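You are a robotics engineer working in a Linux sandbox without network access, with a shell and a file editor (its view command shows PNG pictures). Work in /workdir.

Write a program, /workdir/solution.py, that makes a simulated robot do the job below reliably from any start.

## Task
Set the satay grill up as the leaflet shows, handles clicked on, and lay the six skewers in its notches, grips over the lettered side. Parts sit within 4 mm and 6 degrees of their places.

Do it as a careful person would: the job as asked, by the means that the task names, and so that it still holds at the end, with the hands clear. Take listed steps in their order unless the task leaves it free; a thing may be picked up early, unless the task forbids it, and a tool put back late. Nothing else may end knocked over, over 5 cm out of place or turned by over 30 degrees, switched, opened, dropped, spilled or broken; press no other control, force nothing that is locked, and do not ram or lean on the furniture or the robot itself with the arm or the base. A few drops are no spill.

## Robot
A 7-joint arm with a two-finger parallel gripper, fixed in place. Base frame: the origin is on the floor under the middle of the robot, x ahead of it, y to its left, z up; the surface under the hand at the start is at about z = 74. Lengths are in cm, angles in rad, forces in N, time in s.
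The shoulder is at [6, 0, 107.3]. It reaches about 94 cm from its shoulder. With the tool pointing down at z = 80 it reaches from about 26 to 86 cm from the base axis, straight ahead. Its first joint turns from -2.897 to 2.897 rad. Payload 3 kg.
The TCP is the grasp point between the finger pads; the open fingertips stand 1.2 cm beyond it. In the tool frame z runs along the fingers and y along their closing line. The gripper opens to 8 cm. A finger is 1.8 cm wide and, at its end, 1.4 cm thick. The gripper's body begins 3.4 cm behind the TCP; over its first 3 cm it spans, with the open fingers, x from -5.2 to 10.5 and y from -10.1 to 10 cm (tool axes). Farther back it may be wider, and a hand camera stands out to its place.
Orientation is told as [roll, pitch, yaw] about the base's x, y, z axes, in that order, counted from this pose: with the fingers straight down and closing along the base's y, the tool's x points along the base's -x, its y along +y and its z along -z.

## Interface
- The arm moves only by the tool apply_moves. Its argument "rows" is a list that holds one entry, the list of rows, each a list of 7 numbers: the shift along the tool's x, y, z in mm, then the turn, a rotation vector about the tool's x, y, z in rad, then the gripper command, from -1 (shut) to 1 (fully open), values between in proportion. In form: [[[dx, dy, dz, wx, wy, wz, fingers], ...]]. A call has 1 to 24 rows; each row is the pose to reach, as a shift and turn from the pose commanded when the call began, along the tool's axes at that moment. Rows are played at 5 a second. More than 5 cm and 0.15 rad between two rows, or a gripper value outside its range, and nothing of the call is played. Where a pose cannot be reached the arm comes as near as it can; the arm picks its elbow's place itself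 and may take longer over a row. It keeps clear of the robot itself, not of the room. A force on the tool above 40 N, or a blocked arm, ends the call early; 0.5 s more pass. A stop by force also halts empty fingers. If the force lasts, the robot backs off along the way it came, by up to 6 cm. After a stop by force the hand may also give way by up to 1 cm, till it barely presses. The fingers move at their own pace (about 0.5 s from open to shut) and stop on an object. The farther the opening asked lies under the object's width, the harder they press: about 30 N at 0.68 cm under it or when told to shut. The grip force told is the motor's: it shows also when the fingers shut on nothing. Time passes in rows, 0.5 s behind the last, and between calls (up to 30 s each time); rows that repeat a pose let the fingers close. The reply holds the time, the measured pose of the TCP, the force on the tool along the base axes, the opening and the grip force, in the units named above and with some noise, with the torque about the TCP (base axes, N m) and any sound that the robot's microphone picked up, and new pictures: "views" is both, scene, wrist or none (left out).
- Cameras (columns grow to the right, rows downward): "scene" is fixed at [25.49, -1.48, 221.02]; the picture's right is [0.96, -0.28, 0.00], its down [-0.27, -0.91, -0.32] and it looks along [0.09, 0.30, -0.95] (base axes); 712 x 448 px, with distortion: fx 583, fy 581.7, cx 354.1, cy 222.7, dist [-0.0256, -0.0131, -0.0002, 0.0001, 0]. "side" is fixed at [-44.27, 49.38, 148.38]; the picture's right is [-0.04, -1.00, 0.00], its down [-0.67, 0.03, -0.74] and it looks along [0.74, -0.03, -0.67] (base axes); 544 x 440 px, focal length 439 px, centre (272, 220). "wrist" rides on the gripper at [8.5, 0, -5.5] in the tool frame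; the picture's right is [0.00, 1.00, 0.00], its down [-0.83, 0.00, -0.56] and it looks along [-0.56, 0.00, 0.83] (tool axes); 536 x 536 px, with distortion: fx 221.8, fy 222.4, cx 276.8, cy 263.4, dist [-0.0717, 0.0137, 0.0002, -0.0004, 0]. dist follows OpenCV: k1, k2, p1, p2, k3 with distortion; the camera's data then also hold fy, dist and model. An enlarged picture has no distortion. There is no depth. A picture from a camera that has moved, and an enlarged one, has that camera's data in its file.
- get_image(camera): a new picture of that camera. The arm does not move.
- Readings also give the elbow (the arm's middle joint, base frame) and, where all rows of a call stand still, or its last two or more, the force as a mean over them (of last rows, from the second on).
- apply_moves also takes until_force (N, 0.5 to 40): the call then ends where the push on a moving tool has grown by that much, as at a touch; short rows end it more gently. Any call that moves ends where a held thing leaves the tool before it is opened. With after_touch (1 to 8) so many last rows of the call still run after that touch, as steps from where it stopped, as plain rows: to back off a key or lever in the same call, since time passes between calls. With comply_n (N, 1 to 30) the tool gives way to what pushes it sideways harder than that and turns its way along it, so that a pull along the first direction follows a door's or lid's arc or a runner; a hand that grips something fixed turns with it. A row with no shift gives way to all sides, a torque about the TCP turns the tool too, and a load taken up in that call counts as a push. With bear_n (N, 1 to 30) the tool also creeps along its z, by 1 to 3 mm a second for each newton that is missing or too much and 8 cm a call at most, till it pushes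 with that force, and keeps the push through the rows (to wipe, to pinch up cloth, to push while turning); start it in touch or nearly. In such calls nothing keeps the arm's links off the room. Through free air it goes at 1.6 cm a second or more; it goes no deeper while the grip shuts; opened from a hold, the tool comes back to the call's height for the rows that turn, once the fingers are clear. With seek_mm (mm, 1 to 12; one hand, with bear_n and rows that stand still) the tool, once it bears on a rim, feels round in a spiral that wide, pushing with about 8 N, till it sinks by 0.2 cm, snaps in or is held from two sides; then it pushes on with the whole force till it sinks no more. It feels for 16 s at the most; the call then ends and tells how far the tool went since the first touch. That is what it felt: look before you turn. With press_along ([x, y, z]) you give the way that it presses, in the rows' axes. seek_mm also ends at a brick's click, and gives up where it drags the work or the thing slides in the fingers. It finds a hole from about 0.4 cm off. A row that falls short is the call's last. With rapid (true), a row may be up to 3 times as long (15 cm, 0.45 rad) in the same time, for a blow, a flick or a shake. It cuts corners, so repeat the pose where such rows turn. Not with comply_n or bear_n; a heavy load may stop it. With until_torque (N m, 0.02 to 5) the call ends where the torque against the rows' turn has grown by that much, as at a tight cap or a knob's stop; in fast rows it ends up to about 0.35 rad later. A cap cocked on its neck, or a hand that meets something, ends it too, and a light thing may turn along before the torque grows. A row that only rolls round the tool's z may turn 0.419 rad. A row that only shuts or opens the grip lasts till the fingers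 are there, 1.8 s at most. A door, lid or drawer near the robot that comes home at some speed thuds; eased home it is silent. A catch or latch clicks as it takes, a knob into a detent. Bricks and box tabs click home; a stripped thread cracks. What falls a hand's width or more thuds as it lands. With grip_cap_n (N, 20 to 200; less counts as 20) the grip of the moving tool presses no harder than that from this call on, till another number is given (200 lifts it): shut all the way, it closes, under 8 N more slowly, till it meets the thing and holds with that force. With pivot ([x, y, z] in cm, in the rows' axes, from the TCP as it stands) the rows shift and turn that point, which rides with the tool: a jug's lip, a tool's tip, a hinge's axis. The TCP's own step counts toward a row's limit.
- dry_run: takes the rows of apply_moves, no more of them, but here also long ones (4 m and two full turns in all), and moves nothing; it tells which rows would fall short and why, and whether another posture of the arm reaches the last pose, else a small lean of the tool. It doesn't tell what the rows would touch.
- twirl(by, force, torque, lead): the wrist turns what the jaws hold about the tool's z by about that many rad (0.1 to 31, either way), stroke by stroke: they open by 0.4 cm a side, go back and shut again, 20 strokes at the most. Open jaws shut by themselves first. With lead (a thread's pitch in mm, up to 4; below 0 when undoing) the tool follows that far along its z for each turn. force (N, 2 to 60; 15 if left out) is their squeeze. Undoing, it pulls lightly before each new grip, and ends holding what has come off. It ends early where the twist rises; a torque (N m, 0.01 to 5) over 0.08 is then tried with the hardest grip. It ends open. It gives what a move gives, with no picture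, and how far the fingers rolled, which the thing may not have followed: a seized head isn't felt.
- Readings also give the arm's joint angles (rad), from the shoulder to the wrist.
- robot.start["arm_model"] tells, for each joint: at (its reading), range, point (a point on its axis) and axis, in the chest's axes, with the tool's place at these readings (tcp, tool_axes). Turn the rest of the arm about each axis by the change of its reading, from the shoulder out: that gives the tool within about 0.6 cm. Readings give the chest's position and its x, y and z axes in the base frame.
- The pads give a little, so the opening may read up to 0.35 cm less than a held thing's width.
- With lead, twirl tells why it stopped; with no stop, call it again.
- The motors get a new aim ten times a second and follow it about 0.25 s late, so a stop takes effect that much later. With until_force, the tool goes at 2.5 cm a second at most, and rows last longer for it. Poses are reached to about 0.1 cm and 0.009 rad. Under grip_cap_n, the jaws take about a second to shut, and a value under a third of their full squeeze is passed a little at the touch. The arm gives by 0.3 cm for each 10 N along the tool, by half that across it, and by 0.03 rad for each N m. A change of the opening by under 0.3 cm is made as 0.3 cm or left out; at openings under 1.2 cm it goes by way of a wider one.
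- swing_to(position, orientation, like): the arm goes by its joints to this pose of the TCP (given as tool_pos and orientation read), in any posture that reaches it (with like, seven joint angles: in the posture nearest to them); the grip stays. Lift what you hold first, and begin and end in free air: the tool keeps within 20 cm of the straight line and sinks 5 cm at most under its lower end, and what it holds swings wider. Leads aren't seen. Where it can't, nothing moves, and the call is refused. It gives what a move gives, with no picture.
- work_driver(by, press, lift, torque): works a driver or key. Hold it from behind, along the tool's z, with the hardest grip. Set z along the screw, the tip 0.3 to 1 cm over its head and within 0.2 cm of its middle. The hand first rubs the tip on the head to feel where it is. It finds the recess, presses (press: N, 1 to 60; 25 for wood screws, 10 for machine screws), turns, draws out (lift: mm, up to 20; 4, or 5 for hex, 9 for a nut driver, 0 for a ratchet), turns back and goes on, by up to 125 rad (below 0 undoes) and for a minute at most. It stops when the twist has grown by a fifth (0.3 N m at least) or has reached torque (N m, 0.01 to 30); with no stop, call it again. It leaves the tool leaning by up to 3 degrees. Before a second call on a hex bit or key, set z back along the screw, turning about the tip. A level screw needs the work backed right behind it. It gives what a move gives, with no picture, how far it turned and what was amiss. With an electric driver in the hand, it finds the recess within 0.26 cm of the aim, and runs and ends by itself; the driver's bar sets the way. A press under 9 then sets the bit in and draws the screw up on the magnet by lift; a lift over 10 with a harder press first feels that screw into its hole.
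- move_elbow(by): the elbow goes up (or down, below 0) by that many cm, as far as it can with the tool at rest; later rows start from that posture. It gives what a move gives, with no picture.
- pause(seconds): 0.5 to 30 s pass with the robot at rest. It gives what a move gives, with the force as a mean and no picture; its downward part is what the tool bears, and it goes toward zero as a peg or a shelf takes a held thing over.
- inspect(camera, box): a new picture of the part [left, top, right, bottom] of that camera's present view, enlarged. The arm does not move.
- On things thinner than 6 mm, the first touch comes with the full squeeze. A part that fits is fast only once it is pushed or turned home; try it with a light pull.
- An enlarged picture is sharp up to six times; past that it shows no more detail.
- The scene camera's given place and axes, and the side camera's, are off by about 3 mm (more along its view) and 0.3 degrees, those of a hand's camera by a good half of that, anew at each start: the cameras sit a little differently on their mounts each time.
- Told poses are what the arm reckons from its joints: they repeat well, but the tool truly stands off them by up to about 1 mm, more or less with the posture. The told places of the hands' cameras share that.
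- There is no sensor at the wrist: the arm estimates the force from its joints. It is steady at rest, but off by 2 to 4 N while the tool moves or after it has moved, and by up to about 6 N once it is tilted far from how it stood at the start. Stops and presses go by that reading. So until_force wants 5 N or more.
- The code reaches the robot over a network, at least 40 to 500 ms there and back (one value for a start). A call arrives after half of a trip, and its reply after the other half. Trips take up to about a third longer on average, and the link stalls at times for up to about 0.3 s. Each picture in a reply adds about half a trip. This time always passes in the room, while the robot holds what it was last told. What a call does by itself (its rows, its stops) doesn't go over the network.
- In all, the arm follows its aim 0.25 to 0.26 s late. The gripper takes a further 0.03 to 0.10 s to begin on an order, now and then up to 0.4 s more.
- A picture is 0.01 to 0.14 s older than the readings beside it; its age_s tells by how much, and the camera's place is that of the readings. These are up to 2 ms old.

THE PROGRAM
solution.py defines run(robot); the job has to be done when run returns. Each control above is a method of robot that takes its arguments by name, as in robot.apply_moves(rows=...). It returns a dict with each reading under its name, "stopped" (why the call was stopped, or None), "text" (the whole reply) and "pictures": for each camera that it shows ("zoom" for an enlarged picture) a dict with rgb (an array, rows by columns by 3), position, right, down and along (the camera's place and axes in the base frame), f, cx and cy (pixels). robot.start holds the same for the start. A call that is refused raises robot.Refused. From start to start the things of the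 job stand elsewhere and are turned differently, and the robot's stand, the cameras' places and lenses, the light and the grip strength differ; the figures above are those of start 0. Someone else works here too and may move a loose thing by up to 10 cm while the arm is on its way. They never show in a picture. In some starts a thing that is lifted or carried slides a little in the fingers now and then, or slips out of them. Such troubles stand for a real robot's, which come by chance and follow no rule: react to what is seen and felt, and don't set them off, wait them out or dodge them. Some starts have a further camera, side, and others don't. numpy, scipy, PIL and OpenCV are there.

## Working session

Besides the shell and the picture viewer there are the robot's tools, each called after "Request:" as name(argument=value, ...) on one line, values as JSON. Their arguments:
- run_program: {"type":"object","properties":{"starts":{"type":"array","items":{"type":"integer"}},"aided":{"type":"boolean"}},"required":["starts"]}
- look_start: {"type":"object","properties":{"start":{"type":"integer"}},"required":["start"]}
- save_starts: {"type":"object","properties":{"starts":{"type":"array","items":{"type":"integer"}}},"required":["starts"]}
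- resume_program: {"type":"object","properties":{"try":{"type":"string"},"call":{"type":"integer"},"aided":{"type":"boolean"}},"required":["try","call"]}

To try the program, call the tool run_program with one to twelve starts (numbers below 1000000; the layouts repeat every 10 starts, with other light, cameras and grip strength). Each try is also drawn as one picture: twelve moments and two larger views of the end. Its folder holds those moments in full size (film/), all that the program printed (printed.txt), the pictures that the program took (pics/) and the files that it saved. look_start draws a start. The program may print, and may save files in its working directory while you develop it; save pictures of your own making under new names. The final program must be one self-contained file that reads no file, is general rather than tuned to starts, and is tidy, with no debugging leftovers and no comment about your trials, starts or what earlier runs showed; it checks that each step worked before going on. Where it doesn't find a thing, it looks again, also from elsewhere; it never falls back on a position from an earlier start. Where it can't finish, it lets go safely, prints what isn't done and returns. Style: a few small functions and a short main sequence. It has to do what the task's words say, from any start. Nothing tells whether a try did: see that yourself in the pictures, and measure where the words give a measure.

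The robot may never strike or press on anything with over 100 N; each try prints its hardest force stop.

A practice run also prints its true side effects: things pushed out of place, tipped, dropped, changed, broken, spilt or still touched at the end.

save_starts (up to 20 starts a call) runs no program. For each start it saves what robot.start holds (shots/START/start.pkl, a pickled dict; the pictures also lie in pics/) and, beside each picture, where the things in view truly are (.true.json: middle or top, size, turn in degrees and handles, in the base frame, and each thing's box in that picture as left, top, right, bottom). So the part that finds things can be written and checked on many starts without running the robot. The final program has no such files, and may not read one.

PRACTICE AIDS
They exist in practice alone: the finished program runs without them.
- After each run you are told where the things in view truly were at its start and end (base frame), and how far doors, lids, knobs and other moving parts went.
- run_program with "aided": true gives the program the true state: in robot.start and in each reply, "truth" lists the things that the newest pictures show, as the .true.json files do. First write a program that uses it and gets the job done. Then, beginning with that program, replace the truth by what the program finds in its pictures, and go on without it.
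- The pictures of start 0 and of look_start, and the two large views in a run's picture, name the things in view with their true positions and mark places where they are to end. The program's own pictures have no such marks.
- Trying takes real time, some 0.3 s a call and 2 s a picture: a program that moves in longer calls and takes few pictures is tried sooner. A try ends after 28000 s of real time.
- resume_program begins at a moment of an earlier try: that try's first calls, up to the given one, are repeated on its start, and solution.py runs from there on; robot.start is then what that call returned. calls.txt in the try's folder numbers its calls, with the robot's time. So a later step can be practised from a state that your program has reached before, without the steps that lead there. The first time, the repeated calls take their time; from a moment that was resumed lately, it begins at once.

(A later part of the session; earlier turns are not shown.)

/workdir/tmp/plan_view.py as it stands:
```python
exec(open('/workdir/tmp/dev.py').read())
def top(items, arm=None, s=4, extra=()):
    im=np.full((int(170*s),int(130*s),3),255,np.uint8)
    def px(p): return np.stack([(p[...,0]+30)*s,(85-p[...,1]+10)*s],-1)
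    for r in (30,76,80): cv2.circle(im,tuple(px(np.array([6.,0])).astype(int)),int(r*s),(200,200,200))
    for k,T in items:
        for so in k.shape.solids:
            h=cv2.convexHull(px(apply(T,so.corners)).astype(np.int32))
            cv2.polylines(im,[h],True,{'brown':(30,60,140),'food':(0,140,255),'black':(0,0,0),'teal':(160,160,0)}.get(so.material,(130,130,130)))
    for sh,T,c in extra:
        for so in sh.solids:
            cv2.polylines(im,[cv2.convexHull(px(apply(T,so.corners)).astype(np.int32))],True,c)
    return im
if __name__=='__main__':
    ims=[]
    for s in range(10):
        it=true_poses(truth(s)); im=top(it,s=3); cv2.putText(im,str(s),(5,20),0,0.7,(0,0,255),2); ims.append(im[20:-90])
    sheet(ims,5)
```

```bash
cd /workdir; cat src/f_plans.py src/g_job.py; cat tmp/devtail.py tmp/build.sh tmp/lg.sh tmp/dev.py tmp/pics.py
```

```text
# ---------------------------------------------------------------- planning

@dataclass
class Plan:
    """Where the tool meets a thing, in the thing's frame; then it is to be slid by `shift` or put at `goal`."""
    thing: Thing
    grip: np.ndarray
    opening: float
    goal: np.ndarray = None
    shift: np.ndarray = None

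    @property
    def tool(self):
        return self.thing.pose @ self.grip


def grips(kind):
    """The tool's poses for pinching a part, in the part's frame, the best first."""
    hold = kind.hold
    return [tool_at(x, 0, hold.tips + FINGERTIP * np.cos(pitch) + 0.9 * abs(np.sin(pitch)), yaw, pitch)
            for pitch in hold.pitches for x in hold.along for yaw in hold.yaws]


def presses(kind):
    """The tool's poses for pressing on top of a part, in the part's frame, the best first."""
    spots = [*((x, kind.hold.top) for x in kind.hold.along), *kind.hold.ledges]
    return [tips_at(x, 0, z, yaw, pitch * DEG)
            for pitch in (0, 15, -15, 25, 35, 45) for x, z in spots for yaw in np.arange(24) * PI / 12]


def ways_in(bench, seat):
    """The pairs of grip and goal (in the firebox's frame) with which the hand can fill a seat."""
    kind = seat.kind
    ground = bench.ground(*(thing for thing in bench.things if thing.kind is kind))
    goals = [seat.place @ pose(yaw=yaw) for yaw in np.arange(0, 2 * PI, kind.period)]
    return [(grip, goal) for grip in grips(kind) for goal in goals
            if bench.is_free(shifted(bench.box.pose @ goal @ grip, z=seat.drop), kind.hold.width + kind.hold.release, ground, 0)]


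def plan_grasp(bench, thing, ways, ground, shift=(0, 0), rooms=(1.6, 0.8)):
    """The best grasp of a thing, as it would lie after a shift; None if there is none."""
    for room in rooms:
        for grip, goal in ways:
            if bench.is_free(shifted(thing.pose @ grip, *shift), thing.kind.hold.width + room, ground):
                return Plan(thing, grip, thing.kind.hold.width + room, goal)
    return None


def slides(bench, parts, ways, ground, obstacles):
    """Free shifts along the table after which the parts can be grasped with room to spare, the shortest first."""
    skin = np.vstack([apply(thing.pose, thing.kind.shape.skin) for thing in {*parts, parts[0].holder or parts[0]}])
    middle = skin.mean(axis=0)[:2]
    step, overhang = np.clip(obstacles.overlap(skin, 0.2) + 0.1, 0.4, 1.0), max(bench.overhang(middle) + 0.5, -2)
    found = []
    for bearing in np.arange(36) * PI / 18:
        graspable = 0
        for length in range(1, 35):
            shift = length * np.array([np.cos(bearing), np.sin(bearing)])
            if obstacles.overlap(skin + [*shift, 0], 0.2) > step or bench.overhang(middle + shift) > overhang:
                break
            graspable = graspable + 1 if all(plan_grasp(bench, part, ways, ground, shift, [1.6]) for part in parts) else 0
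            if graspable == 3:
                found.append(shift)
                break
    return sorted(found, key=norm)


def plan_slide(bench, thing, shifts, ground):
    """The first of the shifts that the hand can follow: the stand is held by an end block, the rest pressed on top."""
    opening = STAND.hold.width + 1.6 if thing.kind is STAND else 0.0
    holds = [grip for grip in (grips(STAND) if opening else presses(thing.kind)) if bench.is_free(thing.pose @ grip, opening, ground)]
    for shift, grip in itertools.product(shifts, holds):
        shares = np.linspace(1, 0, int(norm(shift)) + 2)
        if all(bench.is_free(shifted(thing.pose @ grip, *share * shift), opening, ground) for share in shares):
            return Plan(thing, grip, opening, shift=shift)
    return None


def plan_fetch(bench, seat):
    """A grasp of a part for the seat; failing that, a slide that brings one within grasp."""
    ways = ways_in(bench, seat)
    parts = sorted(bench.loose(seat.kind), key=lambda part: bench.arm.polar(pose(*part.grip_point))[1])
    for part in parts:
        if plan := plan_grasp(bench, part, ways, bench.ground(part)):
            return plan
    pushable = [thing for thing in bench.things if thing.kind.hold and thing.kind is not STAND and not thing.holder]
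    for pushed in ([], pushable):
        for part in parts:
            mover = part.holder or part
            cargo = [other for other in parts if (other.holder or other) is mover]
            ground = bench.ground(mover, *cargo)
            if plan := plan_slide(bench, mover, slides(bench, cargo, ways, ground, bench.ground(mover, *cargo, *pushed)), ground):
                return plan
    raise Trouble(f'no {seat.kind.name} can be reached')


# ---------------------------------------------------------------- handling

def approach(bench, plan):
    """Bring the hand just over the planned spot; returns whether the thing is still where the plan took it to be."""
    arm, thing, planned = bench.arm, plan.thing, plan.tool
    arm.asked_opening = max(plan.opening, 4.0)
    bench.travel(shifted(planned, z=9))
    for height in (3.5, 1.0):
        if not bench.locate(thing, arm.look()):
            raise Trouble(f'the {thing.kind.name} is not where it was')
        if distance(plan.tool, planned) > 1 or not bench.is_free(shifted(plan.tool, z=0.2), plan.opening, bench.ground(thing), 0):
            return False
        arm.asked_opening = plan.opening if height < 2 else arm.asked_opening
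        arm.move(shifted(plan.tool, z=max(height, thing.kind.hold.top - thing.kind.hold.tips + 0.6)))
    return True


def lower(arm, T, pace=0.4):
    """Go down to a pose until something is felt; returns how far short of it the tool stopped."""
    arm.move(T, pace, until_force=8)
    return arm.tool[2, 3] - T[2, 3]


def pinch(bench, plan):
    arm, thing = bench.arm, plan.thing
    arm.settle(shifted(plan.tool, z=arm.tool[2, 3] - plan.tool[2, 3]))
    short = lower(arm, plan.tool)
    if short > 0.4:
        raise Trouble(f'the fingers met something beside the {thing.kind.name}')
    arm.set_opening(0)
    note('pinch', thing.kind, short, arm.opening, arm.reply['finger_force'])  #DEV
    if abs(arm.opening - thing.kind.hold.width + 0.1) > 0.35:
        arm.set_opening(plan.opening)
        raise Trouble(f'the {thing.kind.name} was not caught')


def slide(bench, plan):
    """Draw a thing along the table."""
    arm = bench.arm
    if plan.opening:
        pinch(bench, plan)
    elif lower(arm, shifted(plan.tool, z=-0.8), 0.2) < 0.1:
        raise Trouble(f'the {plan.thing.kind.name} was not felt')
    else:
        arm.rise(-0.15)
    start = arm.tool
    arm.move(shifted(start, *plan.shift), 0.5, until_force=15)
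    plan.thing.put(shifted(plan.thing.pose, *(arm.tool - start)[:2, 3]))
    if plan.opening:
        arm.set_opening(plan.opening)
    arm.rise(4)


def pick(bench, plan):
    pinch(bench, plan)
    plan.thing.put(plan.thing.pose)
    bench.held, bench.grip = plan.thing, shifted(plan.grip, z=bench.arm.tool[2, 3] - plan.tool[2, 3])


def let_go(bench):
    arm, hold = bench.arm, bench.held.kind.hold
    bench.held = None
    arm.set_opening(hold.width + hold.release)
    arm.rise(hold.top - hold.tips + 1, 1.0)


def sits_at(thing, T, reach):
    error = step_between(T, thing.pose)
    note('sits', thing.kind, error[:3], error[3:] / DEG)  #DEV
    return norm(error[:3]) < reach and norm(error[3:]) < 4 * DEG


def lay(bench, seat, goal):
    """Lower the held part into its seat, and let go once it is seen to be there."""
    arm, thing = bench.arm, bench.held

    def over(height, nudge=0.0):
        return shifted(bench.box.pose @ goal @ pose(nudge), z=height) @ bench.grip

    entry = max(RIM + 0.8 - goal[2, 3], 1.5)
    bench.travel(over(entry + 1.5))
    bench.refit_load()
    for nudge in (0, 0, 0.12, -0.12, 0.25, -0.25):
        arm.move(over(entry))
        bench.refit_load()
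        arm.settle(over(entry, nudge))
        short = lower(arm, over(seat.drop, nudge))
        bench.refit_load()
        note('lowered', short)  #DEV
        if short < 0.3 and sits_at(thing, shifted(bench.box.pose @ goal, z=seat.drop), 0.35):
            thing.put(bench.box.pose @ goal, bench.box)
            return let_go(bench)
        arm.rise(entry - seat.drop - short, 1.0)
    raise Trouble(f'the {thing.kind.name} does not go into its place')


def click_on(bench, handle):
    """Press a handle down its pegs with shut fingers."""
    arm = bench.arm
    home = tool_at(*handle.grip_point + [0, 0, FINGERTIP], heading(arm.tool @ DOWN))
    arm.set_opening(0)
    arm.move(shifted(home, z=1.8), 1.0)
    for force in (32, 38):
        arm.move(shifted(home, z=-1.2), 0.2, until_force=force)
        clicked = 'snap' in str(arm.reply.get('heard'))
        note('press', clicked, arm.tool[2, 3] - home[2, 3], arm.reply['force'])  #DEV
        arm.rise(3, 1.0)
        if clicked:
            return
    raise Trouble('a handle does not click on')


def check_seat(bench, thing):
    """Look whether a part that was let go is in its place."""
    arm, meant = bench.arm, thing.pose
    arm.rise(4)
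    arm.set_opening(6)
    view = arm.look()
    bench.refit_box(view)
    meant = thing.pose
    if not (bench.locate(thing, view) and sits_at(thing, meant, 0.33)):
        thing.put(thing.pose)
        return note('NOT IN PLACE'), thing.put(meant, bench.box)  #DEV
        raise Trouble(f'the {thing.kind.name} is not in its place')


def fill(bench, seat):
    """Fetch a part and put it in its seat, starting afresh after any trouble."""
    troubles = 0
    for _ in range(16):
        try:
            plan = plan_fetch(bench, seat)
            note('PLAN', plan.thing.kind, plan.thing.pose, 'grip', plan.grip @ DOWN, plan.opening, plan.shift)  #DEV
            if not approach(bench, plan):
                continue
            if plan.shift is not None:
                slide(bench, plan)
                continue
            pick(bench, plan)
            lay(bench, seat, plan.goal)
            if seat.kind is HANDLE:
                click_on(bench, plan.thing)
            return check_seat(bench, plan.thing)
        except Trouble as trouble:
            note('TROUBLE', trouble)  #DEV
            troubles += 1
            if troubles == 1:
                raise
    raise Trouble(f'no {seat.kind.name} could be brought within grasp')


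def return_stand(bench, home):
    for stand in bench.loose(STAND):
        for _ in range(4):
            if distance(stand.pose, home) < 1.5:
                return
            plan = plan_slide(bench, stand, [(home - stand.pose)[:2, 3]], bench.ground(stand))
            if plan and approach(bench, plan):
                slide(bench, plan)


def run(robot):
    bench = Bench(robot)
    dev_start(robot, bench)  #DEV
    try:
        bench.find_box()
        bench.survey([LEAFLET, BOARD, STAND, GRATE, HANDLE, LOG, SHRIMP, VEGETABLE], bench.measure_box())
        home = bench.loose(STAND)[0].pose
        for seat in SEATS:
            fill(bench, seat)
            if seat is SEATS[8]:
                return_stand(bench, home)
    except Trouble as trouble:
        print('Not done:', trouble)
    dev_end(robot, bench)  #DEV


np.set_printoptions(precision=2, suppress=True, linewidth=200)
DEV = {'truth': {}, 'calls': 0, 'time': 0}
def six(T):
    r = Rotation.from_matrix(T[:3, :3]).as_euler('xyz', degrees=True)
    return np.r_[T[:3, 3], r[::-1]].round(2) + 0.0
def true_pose(t):
    n = t['name']; x, y, z = t['centre']; a = t['yaw'] * DEG
    if 'firebox' in n: return FIREBOX, pose(x, y, z - 5.1, a)
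    if 'grate' in n: return GRATE, pose(x, y, z - 2.25, a + PI / 2)
    if 'log' in n: return LOG, pose(x, y, z - 1.7, a + PI / 2)
    if 'handle' in n: return HANDLE, pose(x, y, z - 1.2, a + PI / 2)
    if 'rail' in n: return RAIL, pose(x, y, z - 1.8, a)
    if 'skewer' in n: return (SHRIMP if 'shrimp' in n else VEGETABLE), pose(x, y, z, a + PI / 2) @ pose(2.4)
    return None, None
def note(*items):
    out = []
    for i, item in enumerate(items):
        if isinstance(item, Fit):
            out.append(f'{six(item.pose)} s={item.support:.2f} n={item.points}')
            if i + 1 < len(items) and isinstance(items[i + 1], Kind):
                kind = items[i + 1]
                near = [(T, t) for t in DEV['truth'] for k, T in [true_pose(t)] if k is kind]
                if near:
                    T, t = min(near, key=lambda p: distance(p[0], item.pose))
                    e = six(inv(T) @ level(item.pose))[:4]
                    e[3] = (e[3] + kind.period / DEG / 2) % (kind.period / DEG) - kind.period / DEG / 2
                    out.append(f"err={e.round(1) + 0.0}" + (f" tilt={t['tilt']}" if t.get('tilt') else ''))
        elif isinstance(item, Kind): out.append(item.name)
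        elif isinstance(item, np.ndarray) and item.shape == (4, 4): out.append(str(six(item)))
        elif isinstance(item, (float, np.floating)): out.append(f'{item:.3f}')
        else: out.append(str(item))
    line = f"[{DEV['calls']} {DEV['time']:.0f}s] " + ' '.join(' '.join(out).split()).replace('[ ', '[').replace(' ]', ']')
    if DEV.get('offline'): print(line)
    else:
        with open('log.txt', 'a') as f: f.write(line + '\n')
def note_reply(reply, goal):
    DEV['calls'] += 1; DEV['time'] = reply['time']
    extra = [line for line in reply['text'].split('\n') if line.split(':')[0] not in reply and not line.startswith('stops so far')]
    tool = tool_at(*reply['tool_pos'], *reply['orientation'][::-1]); err = step_between(goal, tool)
    if reply['stopped'] or reply.get('heard') or extra or norm(err[:3]) > 0.4 or norm(err[3:]) > 0.04:
        note('  reply', reply['stopped'] or '', reply.get('heard', ''), ' | '.join(extra)[:170], 'at', tool, 'off', err, 'F', reply['force'], 'q', np.array(reply['joint angles']))
def note_picture(arm, name):
    DEV['calls'] += 1
    import json
    with open('looks.txt', 'a') as f:
        f.write(json.dumps([DEV['calls'], name, arm.opening, arm.tool.tolist(), arm.reply['elbow'], arm.cameras[name].mount.tolist(), dev_state()]) + '\n')
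def dev_start(robot, bench):
    import json
    DEV['truth'] = robot.start.get('truth', []); json.dump(DEV['truth'], open('truth.json', 'w'))
    DEV['bench'] = bench
def dev_truth(reply):
    new = reply.get('truth') or []
    if new:
        DEV['truth'] = new
        import json
        with open('truths.txt', 'a') as f: f.write(json.dumps([DEV['calls'], new]) + '\n')
def dev_end(robot, bench):
    if not robot.start.get('truth'): return
    tr = []
    for cam in bench.arm.cameras:
        tr += [t for t in robot.get_image(camera=cam).get('truth', []) if t['centre'] not in [u['centre'] for u in tr]]
    note('END')
def dev_state():
    b = DEV.get('bench')
    if not b: return None
    ix = lambda t: b.things.index(t) if t in b.things else None
    return dict(things=[(t.kind.name, t.place.tolist(), ix(t.holder)) for t in b.things], held=ix(b.held), grip=b.grip.tolist() if b.held else None, centre=b.centre.tolist())
cd /workdir && cat src/[a-y]_*.py tmp/devtail.py > solution.py && python -c "import ast;ast.parse(open('solution.py').read())"
# usage: lg.sh start [from-pattern]
d=$(ls -d /workdir/runs/*_start$1 | tail -1)
grep -v -E "seen|finds|lettering|rough|touch |changed by as much" $d/log.txt | sed -E 's/refit box \[[^]]*\]/box/; s/load \[[^]]*\]/load/; s/ firebox$//; s/ q \[.*//' | cut -c1-${W:-190}
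import sys,json,pickle,glob,time
for _f in sorted(glob.glob('/workdir/src/[a-y]_*.py')): exec(compile(open(_f).read(),_f,'exec'))
np.set_printoptions(precision=2,suppress=True,linewidth=170)
def toolpose(pos,ori):
    T=np.eye(4); T[:3,:3]=Rotation.from_euler('xyz',ori).as_matrix()@np.diag([-1.,1,-1]); T[:3,3]=pos; return T
def oldview(run,name,cam,opening=8.0):
    d=pickle.load(open(f'/workdir/runs/{run}/{name}.pkl','rb'))
    return View(d['pic'],cam,[(hand_shape(opening),toolpose(d['tool_pos'],d['orientation']))])
def six(T):
    r=Rotation.from_matrix(T[:3,:3]).as_euler('xyz',degrees=True); return np.r_[T[:3,3],r[::-1]]
def draw(view,items,scale=1,others=(),gamma=0.7):
    im=(255*(view.picture['rgb'][:,:,::-1]/255.)**gamma).astype(np.uint8)
    im=cv2.resize(im,None,fx=scale,fy=scale,interpolation=cv2.INTER_CUBIC)
    for shape,T in items:
        P,_,_,_=shape.outline(T,view.eye,[*view.hidden,*others])
        for u,v in (view.project(P)+0.5)*scale-0.5:
            if u>-100: cv2.circle(im,(int(round(u*16)),int(round(v*16))),14,(0,0,255),-1,cv2.LINE_AA,4)
    return im
def sheet(ims,cols,out='/workdir/tmp/a.png'):
    H=max(i.shape[0] for i in ims); W=max(i.shape[1] for i in ims); rows=(len(ims)+cols-1)//cols
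    M=np.zeros((rows*H,cols*W,3),np.uint8)
    for k,i in enumerate(ims): M[k//cols*H:k//cols*H+i.shape[0],k%cols*W:k%cols*W+i.shape[1]]=i
    cv2.imwrite(out,M)
def residuals(shape,T,V,reach=0.3,sym=(1,1,0),least=12,others=()):
    R={}
    for v in V:
        lever,off,st,px=edge_candidates(v,shape,T,reach,others)
        if not len(px): continue
        P,al,out,m=shape.outline(T,v.eye,[*v.hidden,*others]); s=v.sees(P,6); P=apply(inv(T),P[s]); out=out[s]@T[:3,:3]; al=al[s]@T[:3,:3]
        b=(st*np.exp(-0.5*(off/(0.8*reach))**2)).argmax(1); r=off[np.arange(len(b)),b]; ok=st[np.arange(len(b)),b]>0.3
        core=shape.samples[np.argmin(norm(P[:,None]-shape.samples[None,:,:3],axis=2),axis=1),:3]
        for p,o,a,x in zip(core[ok],out[ok],al[ok],r[ok]):
            k=np.abs(a).argmax(); sg=np.where(np.array(sym)>0,np.sign(p),1)
            if abs(a[k])<0.99: continue
            key=('xyz'[k],)+tuple(np.round(np.delete(p*sg,k),2).tolist())
            R.setdefault(key,[]).append(np.r_[np.delete(o*sg,k),x])
    for k,v in sorted(R.items()):
        v=np.array(v)
        if len(v)>least: print('   ',k,len(v),'move',np.linalg.solve(v[:,:2].T@v[:,:2]+0.3*np.eye(2),v[:,:2].T@v[:,2]),'n',v[:,:2].mean(0),'r',v[:,2].mean().round(3))
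def vortho(view,T,u,v,w,ur,vr,s=40,gamma=0.6):
    us=np.arange(ur[0],ur[1],1/s); vs=np.arange(vr[1],vr[0],-1/s); X=np.zeros((len(vs),len(us),3))+w
    X[...,u]=us[None]; X[...,v]=vs[:,None]
    im=cv2.remap(view.picture['rgb'][:,:,::-1].copy(),view.project(apply(T,X)).astype(np.float32),None,cv2.INTER_CUBIC)
    im=(255*(im/255.)**gamma).astype(np.uint8)
    for a in range(int(np.ceil(ur[0])),int(ur[1])+1):
        if s<20 and a%5: continue
        for b in range(int(np.ceil(vr[0])),int(vr[1])+1):
          if s>=20 or b%5==0: cv2.drawMarker(im,(int(round((a-ur[0])*s)),int(round((vr[1]-b)*s))),(0,0,255),cv2.MARKER_CROSS,5)
        cv2.putText(im,str(a),(int((a-ur[0])*s)-6,12),0,0.4,(0,255,255),1)
    for b in range(int(np.ceil(vr[0])),int(vr[1])+1): cv2.putText(im,str(b),(0,int((vr[1]-b)*s)+4),0,0.4,(0,255,255),1)
    return im
def shot(s,c):
    d=pickle.load(open(f'/workdir/shots/{s}/start.pkl','rb'))
    return View(d['pictures'][c],Camera(),[(hand_shape(8.0),toolpose(d['tool_pos'],d['orientation']))])
def truth(s):
    T={}
    for c in ('scene','wrist','side'):
        for t in json.load(open(f'/workdir/shots/{s}/pics/000_{c}.true.json'))['things']: T[(t['name'],tuple(t['centre']))]=t
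    return list(T.values())
def true_poses(tr):
    out=[]
    for t in tr:
        n=t['name']; x,y,z=t['centre']; a=t['yaw']*DEG
        if 'firebox' in n: out.append((FIREBOX,pose(x,y,74,a)))
        elif 'grate' in n: out.append((GRATE,pose(x,y,z-2.25,a+PI/2)))
        elif 'log' in n: out.append((LOG,pose(x,y,z-1.7,a+PI/2)))
        elif 'handle' in n: out.append((HANDLE,pose(x,y,z-1.2,a+PI/2)))
        elif 'rail' in n: out.append((RAIL,pose(x,y,z-1.8,a)))
        elif 'skewer' in n: out.append((SHRIMP if 'shrimp' in n else VEGETABLE,pose(x,y,z,a+PI/2)@pose(2.4)))
    r=[T for k,T in out if k is RAIL]
    if len(r)==2: out.append((STAND,pose(*(r[0][:2,3]+r[1][:2,3])/2,74,heading(r[0]))))
    return out
exec(open('/workdir/tmp/devtail.py').read()); DEV['offline']=True
import os
def rundir(name): return sorted(glob.glob(f'/workdir/runs/{name}' if '_' in str(name) else f'/workdir/runs/*_start{name}'))[-1]
def load_pic(f):
    d=json.load(open(f[:-4]+'.json')); d['rgb']=cv2.imread(f)[:,:,::-1].copy(); return d
class Looks:
    """views of a run by call number"""
    def __init__(s,name):
        s.dir=rundir(name); s.rows=[json.loads(l) for l in open(s.dir+'/looks.txt')]
        s.files=[f'{s.dir}/pics/{r[0]:03d}_{r[1]}.png' for r in s.rows]
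        s.truths=dict(json.loads(l) for l in open(s.dir+'/truths.txt')) if os.path.exists(s.dir+'/truths.txt') else {}
        s.cams={'wrist':Camera(),'scene':Camera()}; s.calls=[r[0] for r in s.rows]
        for r in s.rows: s.cams[r[1]].mount=np.array(r[5])
        for c in s.calls[:12]: s[c]
        if os.path.exists(s.dir+'/truth.json'): DEV['truth']=json.load(open(s.dir+'/truth.json'))
    def __getitem__(s,call):
        i=s.calls.index(call); r=s.rows[i]
        v=View(load_pic(s.files[i]),s.cams[r[1]],[(hand_shape(round(r[2],1)),np.array(r[3]))]); v.name=r[1]; v.tool=np.array(r[3]); v.opening=r[2]; return v
class FakeRobot:
    start=pickle.load(open('/workdir/shots/0/start.pkl','rb'))
def fake_bench(B):
    b=Bench(FakeRobot); b.box=Thing(FIREBOX,B); b.things=[b.box]; b.centre=B[:3,3].copy(); return b
def logged(name,key):
    import re
    for l in open(rundir(name)+'/log.txt'):
        if key in l:
            x,y,z,a,p,r=map(float,re.search(r'\[([^\]]*)\]',l.split(key)[1]).group(1).split()); yield int(l[1:].split()[0]),pose(x,y,z,a*DEG,p*DEG,r*DEG)
KINDS={k.name:k for k in (FIREBOX,LEAFLET,BOARD,STAND,GRATE,HANDLE,LOG,RAIL,SHRIMP,VEGETABLE)}
def replay(L,call):
    """bench as it was at a look, with arm.look giving that picture"""
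    r=L.rows[L.calls.index(call)]; st=r[6]; b=Bench(FakeRobot); v=L[call]
    b.things=[Thing(KINDS[n],np.array(P)) for n,P,h in st['things']]
    for t,(n,P,h) in zip(b.things,st['things']): t.holder=None if h is None else b.things[h]
    b.box=b.things[0]; b.centre=np.array(st['centre']); b.arm.cameras=L.cams
    if st['held'] is not None: b.held=b.things[st['held']]; b.grip=np.array(st['grip'])
    T=v.tool; b.arm.reply=dict(tool_pos=T[:3,3],orientation=Rotation.from_matrix((T@DOWN)[:3,:3]).as_euler('xyz'),opening=v.opening)
    b.arm.look=lambda name='wrist': v
    b.table=[c[:2] for t in b.things for c in apply(t.pose,t.kind.shape.solids[0].corners)]
    DEV['truth']=L.truths.get(call,DEV['truth']); DEV['calls']=call
    return b,v
# usage: pics.py start gamma call call ...   (wrist pictures of a run, brightened)
exec(open('/workdir/tmp/dev.py').read())
L=Looks(sys.argv[1]); ims=[]
for c in map(int,sys.argv[3:]):
    im=draw(L[c],[],gamma=float(sys.argv[2])); cv2.putText(im,str(c),(5,20),0,0.6,(0,255,255),2); ims.append(im[:460])
sheet(ims,min(3,len(ims)))
```

View /workdir/start0/pics/000_scene.png

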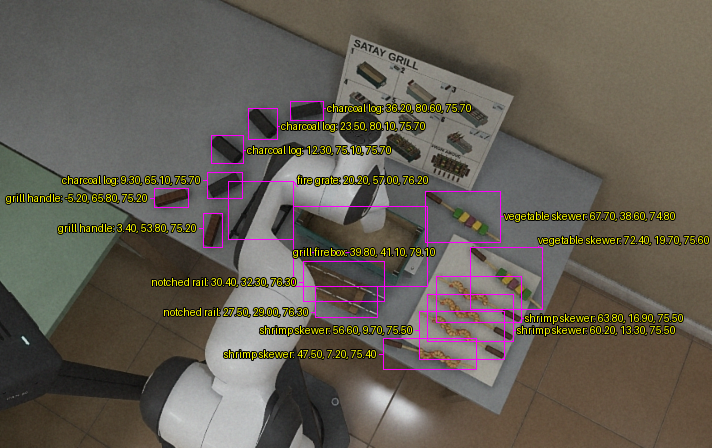

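```bash
cd /workdir; ls runs; ls runs/*_start33 | head -30; ls runs/*_start33/film; cat tmp/t17.py tmp/t14.py tmp/exp6.py; cat shots/0/pics/000_scene.true.json | head -c 3000
```

```text
002_start1
003_start3
004_start3
005_start3
006_start3
007_start3
008_start3
009_start3
010_start0
010_start9
011_start21
011_start22
011_start23
011_start24
011_start25
011_start26
011_start27
011_start28
012_start0
013_start0
014_start20
014_start29
015_start30
015_start34
015_start37
016_start30
016_start31
016_start33
016_start35
016_start37
016_start39
017_start33
runs/016_start33:
calls.txt
film
film.png
log.txt
looks.txt
pics
printed.txt
solution.py
truth.json
truths.txt

runs/017_start33:
calls.txt
film
film.png
log.txt
pics
printed.txt
solution.py
runs/016_start33/film:
00_0s.png
01_16s.png
02_45s.png
03_95s.png
04_125s.png
05_178s.png
06_224s.png
07_313s.png
08_395s.png
09_490s.png
10_676s.png
11_709s.png

runs/017_start33/film:
00_0s.png
01_5s.png
02_11s.png
03_17s.png
04_23s.png
05_29s.png
06_39s.png
07_44s.png
08_50s.png
09_56s.png
10_61s.png
11_61s.png
exec(open('/workdir/tmp/plan_view.py').read().split("if __name__")[0])
KINDS={k.name:k for k in (FIREBOX,LEAFLET,BOARD,STAND,GRATE,HANDLE,LOG,RAIL,SHRIMP,VEGETABLE)}
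def load(s):
    items=pickle.load(open(f'/workdir/tmp/things{s}.pkl','rb')); b=fake_bench(items[0][1])
    for n,T in items[1:]:
        t=Thing(KINDS[n],T); b.things.append(t)
        if t.kind is RAIL: t.put(T,b.loose(STAND)[0])
    b.table=[c[:2] for t in b.things for c in apply(t.pose,t.kind.shape.solids[0].corners)]
    return b
if __name__=='__main__':
  for s in sys.argv[1:]:
    b=load(s); extra=[]; items=[(t.kind,t.pose) for t in b.things]; out=[]; t00=time.time(); home=b.loose(STAND)[0].pose
    for seat in SEATS:
        for k in range(3):
            t0=time.time()
            try: p=plan_fetch(b,seat)
            except Trouble as e:
                out.append(f'!!{e}'); b.loose(seat.kind)[0].put(seat.place,b.box); break
            pol=b.arm.polar(p.tool); lean=np.arccos(-p.tool[2,2])/DEG
            if p.shift is not None:
                out.append(f'slide {p.thing.kind.name[:5]} r{pol[1]:.0f} l{lean:.0f} d{norm(p.shift):.0f} ({time.time()-t0:.0f}s)')
                extra+=[(hand_shape(p.opening),p.tool,(255,0,0)),(p.thing.kind.shape,shifted(p.thing.pose,*p.shift),(0,0,255))]
                p.thing.put(shifted(p.thing.pose,*p.shift))
            else:
                out.append(f'{p.thing.kind.name[:4]} r{pol[1]:.0f}'+(f' l{lean:.0f}' if lean>1 else '')+(f' x{p.grip[0,3]:.0f}' if abs(p.grip[0,3]-p.thing.kind.hold.along[0])>.1 else '')+(' tight' if p.opening-p.thing.kind.hold.width<1 else ''))
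                p.thing.put(b.box.pose@p.goal,b.box); break
        if seat is SEATS[8]: b.loose(STAND)[0].put(home)
    print(s,f'{time.time()-t00:.0f}s',' | '.join(out)); cv2.imwrite(f'/workdir/tmp/plan{s}.png',top(items,s=3.8,extra=extra)[10:-110,30:])
exec(open('/workdir/tmp/dev.py').read())
for s in sys.argv[1:]:
    L=Looks(s); B=next(logged(s,'final'))[1]; b=fake_bench(B); b.arm.cameras=L.cams
    views=[L[c] for c in L.calls[-8:]]; t0=time.time()
    b.take_stock([LEAFLET,BOARD,STAND,GRATE,HANDLE,LOG,SHRIMP,VEGETABLE],views)
    print('==',s,len(b.things),time.time()-t0)
    pickle.dump([(t.kind.name,t.pose) for t in b.things],open(f'/workdir/tmp/things{s}.pkl','wb'))
def run(robot):
    bench=Bench(robot); arm=bench.arm
    DEV['truth']=tr=robot.start.get('truth',[])
    for t in tr:
        k,T=true_pose(t)
        if k is FIREBOX: bench.box=Thing(k,T); bench.things.append(bench.box); bench.centre=T[:3,3].copy()
        elif k: bench.things.append(Thing(k,T))
    sh=sorted(bench.loose(SHRIMP),key=lambda t:t.pose[0,3])
    for t,(cap,op) in zip(sh,((20,0),(24,0),(200,1.26),(20,1.2))):
        T=[t.pose@g for g in grips(SHRIMP) if arm.reaches(t.pose@g)][0]
        arm.asked_opening=3; bench.travel(shifted(T,z=2)); lower(arm,T)
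        arm.asked_opening=op; arm.follow([arm.tool]*2,grip_cap_n=cap); note(t.pose,cap,op,arm.opening,arm.reply['finger_force'])
        arm.follow([arm.tool]*5); note(arm.opening,arm.reply['finger_force'])
        arm.rise(3); note(arm.opening,arm.reply['finger_force'],[ (u['centre'],u['tilt']) for u in robot.get_image(camera='wrist')['truth'] if 'shrimp' in u['name'] and u['centre'][2]>76])
        arm.rise(-3,0.5); arm.set_opening(3); arm.rise(5)
{"time_s": 0.0, "things": [{"name": "grill firebox", "centre": [39.8, 41.1, 79.1], "size": [35.0, 14.6, 10.2], "yaw": -46.0, "tilt": 0, "foot_top_z": [74.0, 84.2], "box": [293, 206, 427, 286]}, {"name": "fire grate", "centre": [20.2, 57.0, 76.2], "size": [27.6, 10.8, 4.5], "yaw": 46.0, "tilt": 0, "foot_top_z": [74.0, 78.5], "box": [228, 181, 293, 239]}, {"name": "charcoal log", "centre": [9.3, 65.1, 75.7], "size": [3.9, 8.5, 3.4], "yaw": 103.0, "tilt": 0, "foot_top_z": [74.0, 77.4], "box": [207, 172, 242, 198]}, {"name": "charcoal log", "centre": [36.2, 80.6, 75.7], "size": [3.9, 8.5, 3.4], "yaw": 87.0, "tilt": 0, "foot_top_z": [74.0, 77.4], "box": [290, 101, 323, 120]}, {"name": "charcoal log", "centre": [12.3, 75.1, 75.7], "size": [3.9, 8.5, 3.4], "yaw": -147.0, "tilt": 0, "foot_top_z": [74.0, 77.4], "box": [211, 135, 243, 163]}, {"name": "charcoal log", "centre": [23.5, 80.1, 75.7], "size": [3.9, 8.5, 3.4], "yaw": 25.0, "tilt": 0, "foot_top_z": [74.0, 77.4], "box": [248, 108, 277, 139]}, {"name": "notched rail", "centre": [27.5, 29.0, 76.3], "size": [27.9, 0.3, 3.6], "yaw": -41.0, "tilt": 0, "foot_top_z": [74.5, 78.1], "box": [315, 286, 377, 317]}, {"name": "notched rail", "centre": [30.4, 32.3, 76.3], "size": [27.9, 0.3, 3.6], "yaw": -41.0, "tilt": 0, "foot_top_z": [74.5, 78.1], "box": [303, 261, 384, 301]}, {"name": "shrimp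 skewer", "centre": [47.5, 7.2, 75.4], "size": [3.5, 23.2, 1.4], "yaw": -123.0, "tilt": 15, "foot_top_z": [73.7, 77.1], "box": [383, 338, 476, 369]}, {"name": "vegetable skewer", "centre": [72.4, 19.7, 75.6], "size": [2.8, 23.2, 1.7], "yaw": -150.0, "tilt": 0, "foot_top_z": [74.8, 76.5], "box": [470, 247, 542, 309]}, {"name": "shrimp skewer", "centre": [56.6, 9.7, 75.5], "size": [3.5, 23.2, 1.4], "yaw": 45.0, "tilt": 0, "foot_top_z": [74.8, 76.2], "box": [419, 311, 504, 359]}, {"name": "shrimp skewer", "centre": [60.2, 13.3, 75.5], "size": [3.5, 23.2, 1.4], "yaw": 45.0, "tilt": 0, "foot_top_z": [74.8, 76.2], "box": [427, 294, 513, 341]}, {"name": "vegetable skewer", "centre": [67.7, 38.6, 74.8], "size": [2.8, 23.2, 1.7], "yaw": -143.0, "tilt": 0, "foot_top_z": [74.0, 75.7], "box": [425, 191, 500, 242]}, {"name": "shrimp skewer", "centre": [63.8, 16.9, 75.5], "size": [3.5, 23.2, 1.4], "yaw": 45.0, "tilt": 0, "foot_top_z": [74.8, 76.2], "box": [436, 276, 521, 322]}, {"name": "grill handle", "centre": [-5.2, 65.8, 75.2], "size": [2.2, 8.4, 2.4], "yaw": -88.0, "tilt": 0, "foot_top_z": [74.0, 76.4], "box": [154, 188, 188, 207]}, {"name": "grill handle", "centre": [3.4, 53.8, 75.2], "size": [2.2, 8.4, 2.4], "yaw": 150.0, "tilt": 0, "foot_top_z": [74.0, 76.4], "box": [203, 213, 222, 247]}]}
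```

View /workdir/runs/016_start33/film.png

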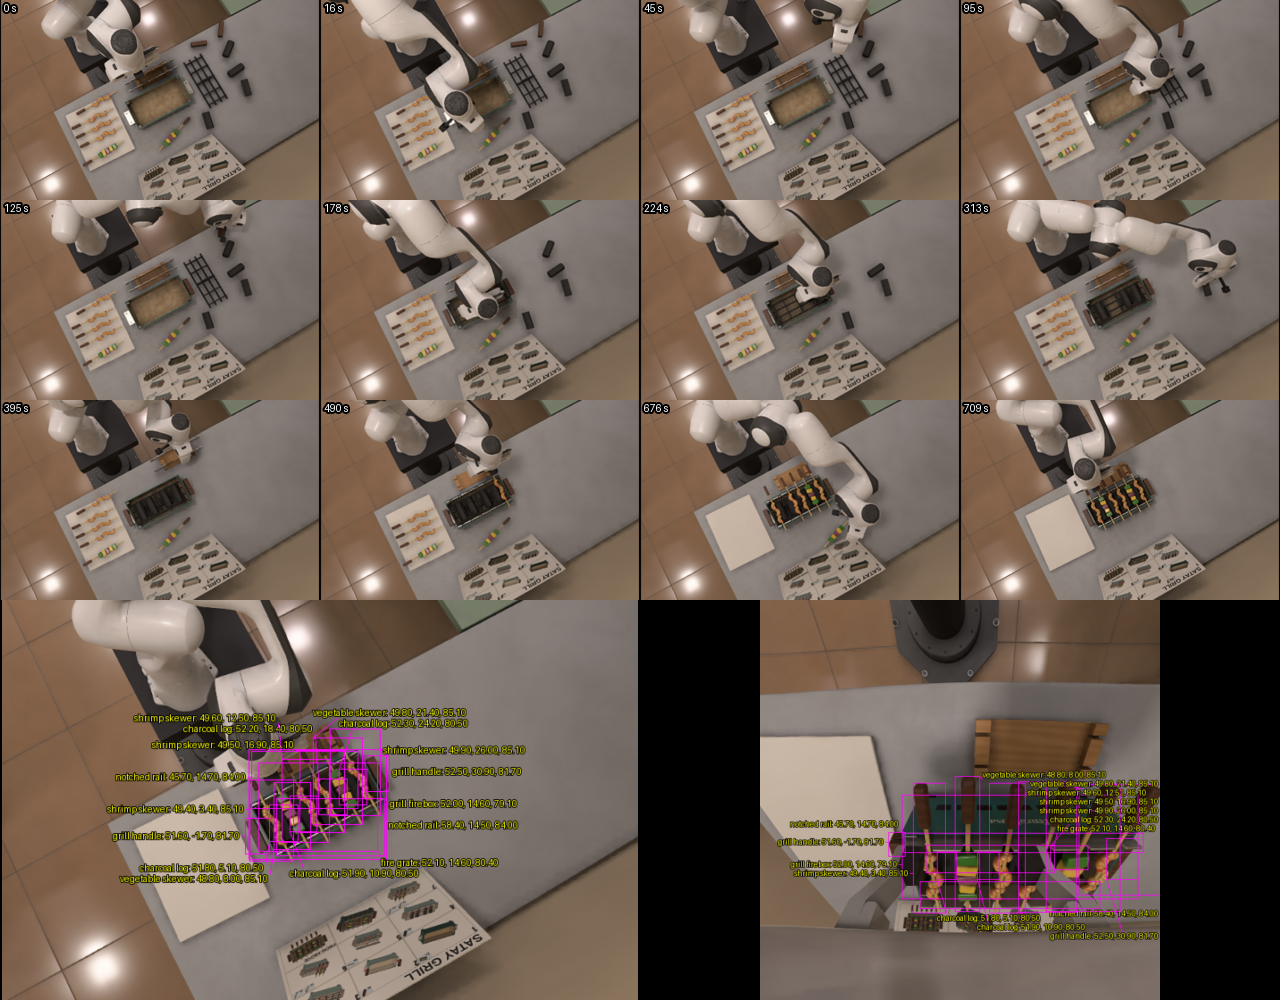

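```bash
cd /workdir; grep -v -E "seen|finds|lettering|rough|touch |changed by as much" runs/016_start33/log.txt | sed -E 's/refit box \[[^]]*\]/box/; s/load \[[^]]*\]/load/; s/ firebox$//; s/ q \[.*//' | cut -c1-170 | sed -n 30,150p
```

```text
[69 140s] lowered -0.047
[69 140s] sits handle [0.02 -0. -0.02] [-0.14 -0.21 0.08]
[74 150s] press True 0.052 [-3.7, 1.1, 8.7]
[78 154s] box s=0.83 n=185 err=[0. 0.1 0.1 0.2]
[78 154s] locate [51.7 -1.69 80.54 -2.55 -0.01 0.02] s=0.97 n=166 err=[0.1 0. 0. 0.5] handle
[78 154s] sits handle [0.08 0. 0.] [0.02 -0.01 -0.79]
[78 154s] PLAN grate [53.17 41.71 74.07 89.98 0.01 -0.14] grip [0. 0. 4.19 0. 15. 0.] 2.600 None
[80 159s] locate [53.12 41.71 74.08 89.92 0.01 -0.09] s=1.00 n=425 err=[0. -0.1 0.1 -0.1] grate
[82 162s] locate [53.09 41.73 74.1 89.92 0.01 -0.06] s=0.99 n=371 err=[0. -0.1 0.2 -0.1] grate
[88 170s] pinch grate 0.010 1.010 31.000
[91 176s] load s=0.85 n=342 err=[0.1 0. 0. 0.3] tilt=1 grate moved [0.06 -0.06 0.03 -0.03 -0.03 -0.01]
[91 176s] load s=0.86 n=343 err=[0.1 0. 0.1 0.3] tilt=1 grate moved [0.02 -0.06 0.11 -0.03 0.37 -0.03]
[91 176s] load s=0.86 n=343 err=[0.1 0. 0.1 0.3] tilt=1 grate moved [0.02 -0.06 0.11 -0.03 0.37 -0.03]
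[91 176s] box s=0.97 n=148 err=[0. 0.1 0.1 0.2]
[93 178s] load s=0.79 n=342 err=[0.1 0. 0.1 -0.2] grate moved [-0.01 0.01 0.01 -0.1 0.02 -0.01]
[93 178s] load s=0.78 n=341 err=[0.1 0. 0.2 -0.2] grate moved [-0.04 0.01 0.06 -0.11 0.46 -0.02]
[93 178s] load s=0.78 n=343 err=[0.1 0. 0.2 -0.2] grate moved [-0.04 0.01 0.06 -0.11 0.43 -0.02]
[93 178s] box s=0.99 n=179 err=[0. 0.1 0.1 0.3]
[96 184s] load s=0.81 n=335 err=[0. 0. 0.1 0.4] grate moved [-0.01 0.05 0. 0.03 0.04 -0.04]
[96 184s] load s=0.81 n=336 err=[0. 0. 0.1 0.3] grate moved [-0.02 0.05 0.02 0.01 0.39 -0.08]
[96 184s] load s=0.81 n=336 err=[0. 0. 0.1 0.4] grate moved [-0.02 0.05 0.02 0.02 0.4 -0.07]
[96 184s] box s=1.00 n=55 err=[0. 0.1 0.1 0.2]
[96 184s] lowered 0.023
[96 184s] sits grate [0.02 0.01 0.02] [0.11 0.05 0.12]
[101 190s] box s=0.95 n=299 err=[0. 0.1 0.1 0.3]
[101 190s] locate [52.19 14.56 78.28 -1.71 -0.03 0.03] s=0.78 n=390 err=[0.1 0. 0.1 0.3] grate
[101 190s] sits grate [0.06 -0.01 0.01] [0.03 -0.03 0.03]
[101 190s] PLAN log [44.61 60.44 74.04 126.96 0.25 -0.03] grip [0. 0. 2.4 0. 0. 0.] 5.500 None
[103 196s] locate [44.62 60.55 74.04 127.31 0.26 -0.03] s=1.00 n=100 err=[0. 0. 0. 0.3] log
[105 198s] locate [44.58 60.54 74.05 127.26 0.22 -0.02] s=1.00 n=100 err=[0. 0. 0. 0.3] log
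[110 205s] pinch log -0.049 3.820 31.400
[113 212s] load s=0.84 n=61 err=[-0.1 0. 0.1 -0.6] log moved [0.05 0.01 0.01 -0.15 0. 0.]
[113 212s] load s=0.83 n=60 err=[-0.1 0. 0.1 -0.6] log moved [0.07 0.01 0.03 -0.14 0.2 -0.05]
[113 212s] load s=0.81 n=61 err=[-0.1 0. 0.1 -0.6] log moved [0.07 0.01 0.03 -0.14 0.22 -0.02]
[113 212s] box s=0.79 n=202 err=[0. 0.1 0.1 0.2]
[115 214s] load s=0.73 n=55 err=[-0.1 0. 0.1 0.1] log moved [0. -0.02 0. 0.04 0. 0.]
[115 214s] load s=0.73 n=51 err=[-0.8 0. 0.1 0.1] log moved [0.65 -0.01 0.03 0.05 2.24 0.05]
[115 214s] load s=0.78 n=46 err=[-0.1 0. 0.1 0.2] log moved [-0.02 -0.03 0.05 0.18 0.58 0.06]
[115 214s] box s=0.82 n=188 err=[0. 0.1 0.1 0.3]
[118 219s] load s=0.96 n=27 err=[-0.2 0. 0. 0.1] log moved [0.03 0.02 0.01 0.05 -0.05 -0.01]
[118 219s] box s=0.71 n=78 err=[-0.1 0.1 0.1 0.2]
[118 219s] lowered 0.011
[118 219s] sits log [0.07 -0. 0.02] [0.51 -0.05 -0.1]
[123 225s] box s=0.81 n=223 err=[0. 0.1 0.1 0.2]
[123 225s] locate [52.3 24.23 78.89 -4.33 -0.05 0.] s=0.49 n=58 err=[0. -0.2 0.1 -2.3] log
[123 225s] NOT IN PLACE
[123 225s] PLAN log [71.58 31.92 74.06 167. -0.09 -0.04] grip [-3.3 0. 2.4 180. 0. 0.] 5.500 None
[126 230s] locate [71.5 31.93 74.06 166.94 -0.09 -0.04] s=1.00 n=100 err=[-0.1 0. 0.1 -0.1] log
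[128 232s] locate [71.52 31.94 74.07 166.94 -0.05 -0.04] s=1.00 n=100 err=[-0.1 -0.1 0.1 -0.1] log
[132 238s] pinch log -0.009 3.780 31.400
[136 248s] load s=0.38 n=72 err=[0. 0. 0. 0.3] tilt=1 log moved [0.04 0.01 0.01 0.05 0.06 0.]
[136 248s] load s=0.33 n=65 err=[0.2 -0.1 0.6 0.] tilt=1 log moved [0.27 -0.12 0.56 -0.35 -7.77 0.1]
[136 248s] load s=0.45 n=60 err=[1.2 -0.2 1.1 0.] tilt=1 log moved [1.26 -0.22 1.05 -0.35 -7.82 0.98]
[136 248s] box s=0.98 n=172 err=[0. 0.1 0.1 0.2]
[138 249s] load s=0.32 n=68 err=[0. 0. 0.2 0.2] log moved [0.05 -0.02 0.01 0.05 0.06 0.]
[138 249s] load s=0.32 n=66 err=[0. -0.1 0.5 0.3] log moved [0.09 -0.08 0.36 0.11 1.89 0.29]
[138 249s] load s=0.21 n=66 err=[1.2 -0.3 1.7 0.1] log moved [1.28 -0.28 1.52 -0.09 -9.9 1.2]
[138 249s] box s=0.99 n=159 err=[0. 0.1 0.1 0.2]
[141 255s] load s=0.20 n=35 err=[0. 0. 0. 0.2] log moved [0.03 0. 0. 0.01 0. 0.]
[141 255s] load s=0.32 n=38 err=[0. 0. 0.4 0.2] log moved [0.05 0. 0.39 0.02 1.19 0.05]
[141 255s] load s=0.24 n=16 err=[-0.3 0. 0.3 0.2] log moved [-0.23 -0.01 0.28 0. 1.65 0.04]
[141 255s] box s=1.00 n=18 err=[0. 0.1 0.1 0.2]
[141 255s] lowered -0.066
[141 255s] sits log [-0.03 -0.05 -0.07] [0.11 0. 0.03]
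[146 261s] box s=0.99 n=192 err=[0. 0.1 0.1 0.2]
[146 261s] locate [51.82 4.78 78.87 -2.39 0.01 0.] s=0.26 n=60 err=[0. -0.4 0.1 -0.4] log
[146 261s] NOT IN PLACE
[146 261s] PLAN log [56.44 57.8 74.05 94.56 0.22 -0.04] grip [-3.3 0. 2.4 0. 0. 0.] 5.500 None
[148 267s] locate [56.41 57.9 74.07 94.91 0.03 0.] s=1.00 n=100 err=[-0.1 0.1 0.1 -0.1] log
[150 269s] locate [56.4 57.93 74.07 94.96 0.03 0.] s=1.00 n=100 err=[-0.1 0.1 0.1 0.] log
[153 274s] pinch log -0.069 3.820 31.300
[156 280s] load s=0.88 n=52 err=[-0.2 0. 0.1 -0.7] log moved [0.06 0.02 0. 0.23 0.03 -0.01]
[156 280s] load s=0.87 n=52 err=[-0.2 0. 0.1 -0.5] log moved [0.08 0.02 -0.01 0.37 0.02 -0.09]
[156 280s] load s=0.88 n=54 err=[-0.2 0. 0.1 -0.5] log moved [0.08 0.02 0. 0.4 0.13 -0.1]
[156 280s] box s=0.83 n=261 err=[0. 0.1 0.1 0.3]
[158 282s] load s=0.94 n=47 err=[-0.2 0. 0.1 -0.5] log moved [-0.02 0. 0. 0.18 0.02 0.]
[158 282s] box s=0.83 n=257 err=[0. 0.1 0.1 0.3]
[160 286s] load s=0.45 n=24 err=[-0.1 0. 0.1 0.1] tilt=1 log moved [0. 0. 0. -0.03 0.01 0.]
[160 286s] load s=0.76 n=23 err=[-0.1 -0.2 0.1 1.] tilt=1 log moved [-0.02 0.1 0.02 0.93 6.33 -0.33]
[160 286s] load s=0.72 n=24 err=[-0.1 -0.2 0.2 1.] tilt=1 log moved [-0.02 0.1 0.05 0.92 6.54 -0.32]
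[160 286s] box s=0.84 n=76 err=[0. 0.1 0.1 0.3]
[160 286s] lowered 0.085
[160 286s] sits log [-0.05 0.07 0.09] [-0.72 6.5 0.78]
[163 290s] load s=0.67 n=49 err=[-0.4 -0.1 0.1 0.9] tilt=6 log moved [0.01 -0.08 0.01 0.42 -0.05 0.]
[163 290s] load s=0.83 n=55 err=[-0.3 0. 0.1 -0.3] tilt=6 log moved [-0.07 -0.11 -0.01 -0.73 -5.63 0.28]
[163 290s] load s=0.28 n=23 err=[-1. -0.3 0.8 -0.2] tilt=6 log moved [0.69 0.12 0.73 -0.72 13.19 -0.65]
[163 290s] box s=0.77 n=252 err=[0. 0.1 0.1 0.3]
[167 296s] load s=0.44 n=22 err=[-0.1 0. 0.1 0.1] tilt=1 log moved [0. 0.02 0. 0. 0.01 0.]
[167 296s] load s=0.77 n=20 err=[-0.1 -0.1 -0.1 0.8] tilt=1 log moved [-0.01 0.14 -0.21 0.75 3.07 -0.56]
[167 296s] load s=0.80 n=21 err=[-0.1 -0.1 -0.1 0.8] tilt=1 log moved [0. 0.14 -0.21 0.76 3.13 -0.55]
[167 296s] box s=0.85 n=74 err=[-0.1 0.1 0.1 0.3]
[167 296s] lowered 0.003
[167 296s] sits log [-0.05 0.14 -0.21] [-0.44 2.84 0.58]
[172 303s] box s=0.81 n=285 err=[0. 0.1 0.1 0.3]
[172 303s] locate [52.2 18.49 78.87 -3.61 0. -0.01] s=0.41 n=41 err=[0. -0.1 0.1 -1.6] log
[172 303s] NOT IN PLACE
[172 303s] PLAN log [66.9 57.59 74.05 164.79 -0.08 0.01] grip [2.76 -0.14 4.79 15. 15. 0.] 0.000 [-1.04 -5.91]
[175 311s] locate [66.78 57.7 74.05 164.34 -0.06 0.] s=1.00 n=100 err=[-0.1 0. 0. 0.3] log
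[177 313s] locate [66.74 57.68 74.05 164.34 -0.05 0.] s=1.00 n=98 err=[0. 0. 0. 0.3] log
[182 325s] PLAN log [65.62 51.9 74.05 164.34 -0.05 0.] grip [3.3 0. 2.4 0. 0. 0.] 5.500 None
[185 328s] locate [65.79 52.25 74.05 170.01 -0.05 0.] s=1.00 n=100 err=[-0.1 0. 0. 0.] log
[187 330s] locate [65.75 52.27 74.06 170.08 -0.07 0.] s=1.00 n=100 err=[-0.1 0. 0.1 0.1] log
[190 335s] pinch log -0.034 3.780 31.500
[194 344s] load s=0.71 n=49 err=[0.1 0. 0.1 0.2] log moved [-0.01 0.01 0.02 -0.05 -0.07 0.]
[194 344s] load s=0.70 n=49 err=[0.1 0. 0.1 0.3] log moved [-0.03 0.01 0.07 0.02 0.43 0.03]
[194 344s] load s=0.73 n=35 err=[-0.3 0. 0.2 0.4] log moved [-0.39 0. 0.16 0.12 1.75 -0.1]
[194 344s] box s=0.94 n=200 err=[0. 0.1 0.1 0.3]
[196 346s] load s=0.64 n=45 err=[0. 0. 0.1 -0.2] log moved [0.03 -0.01 0.02 -0.12 -0.1 0.01]
[196 346s] load s=0.62 n=47 err=[0. 0. 0.2 -0.2] log moved [0. -0.02 0.09 -0.07 0.62 0.]
[196 346s] load s=0.68 n=28 err=[-0.2 0. 0.2 -0.1] log moved [-0.26 -0.01 0.13 -0.02 1.22 -0.04]
[196 346s] box s=0.96 n=171 err=[0. 0.1 0.1 0.3]
[199 351s] load s=0.22 n=54 err=[0.1 0.1 0.1 -0.4] log moved [-0.04 0.02 0. 0.05 0. -0.01]
[199 351s] load s=0.40 n=38 err=[0.1 0.1 0.2 0.] log moved [-0.08 0.07 0.12 0.39 -0.57 -0.3]
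[199 351s] load s=0.31 n=16 err=[0.3 0.1 0.2 -0.2] log moved [0.15 0.05 0.06 0.24 0.46 -0.2]
[199 351s] box s=0.00 n=0 err=[0. 0.1 0.1 0.3]
[199 351s] lowered -0.015
[199 351s] sits log [0.06 -0. -0.02] [0.01 -0.05 0.23]
[204 357s] box s=0.95 n=214 err=[0. 0.1 0.1 0.3]
[204 357s] locate [52.01 10.89 78.88 -1.95 -0.01 0.] s=0.21 n=82 err=[0.1 0. 0.1 -1.] log
[204 357s] NOT IN PLACE
[204 357s] PLAN rail stand [37.54 18.26 74.09 88.53 -0.1 -0.06] grip [8. 0. 1.9 -90. 0. 0.] 3.600 [-2.95 16.74]
```

```bash
cd /workdir; python tmp/pics.py 016_start33 0.6 107 113 118 123 136 141
```

```text
Traceback (most recent call last):
  File "/workdir/tmp/pics.py", line 3, in <module>
    L=Looks(sys.argv[1]); ims=[]
  File "<string>", line 86, in __init__
  File "<string>", line 90, in __getitem__
  File "<string>", line 77, in load_pic
FileNotFoundError: [Errno 2] No such file or directory: '/workdir/runs/016_start33/pics/005_wrist.json'
```

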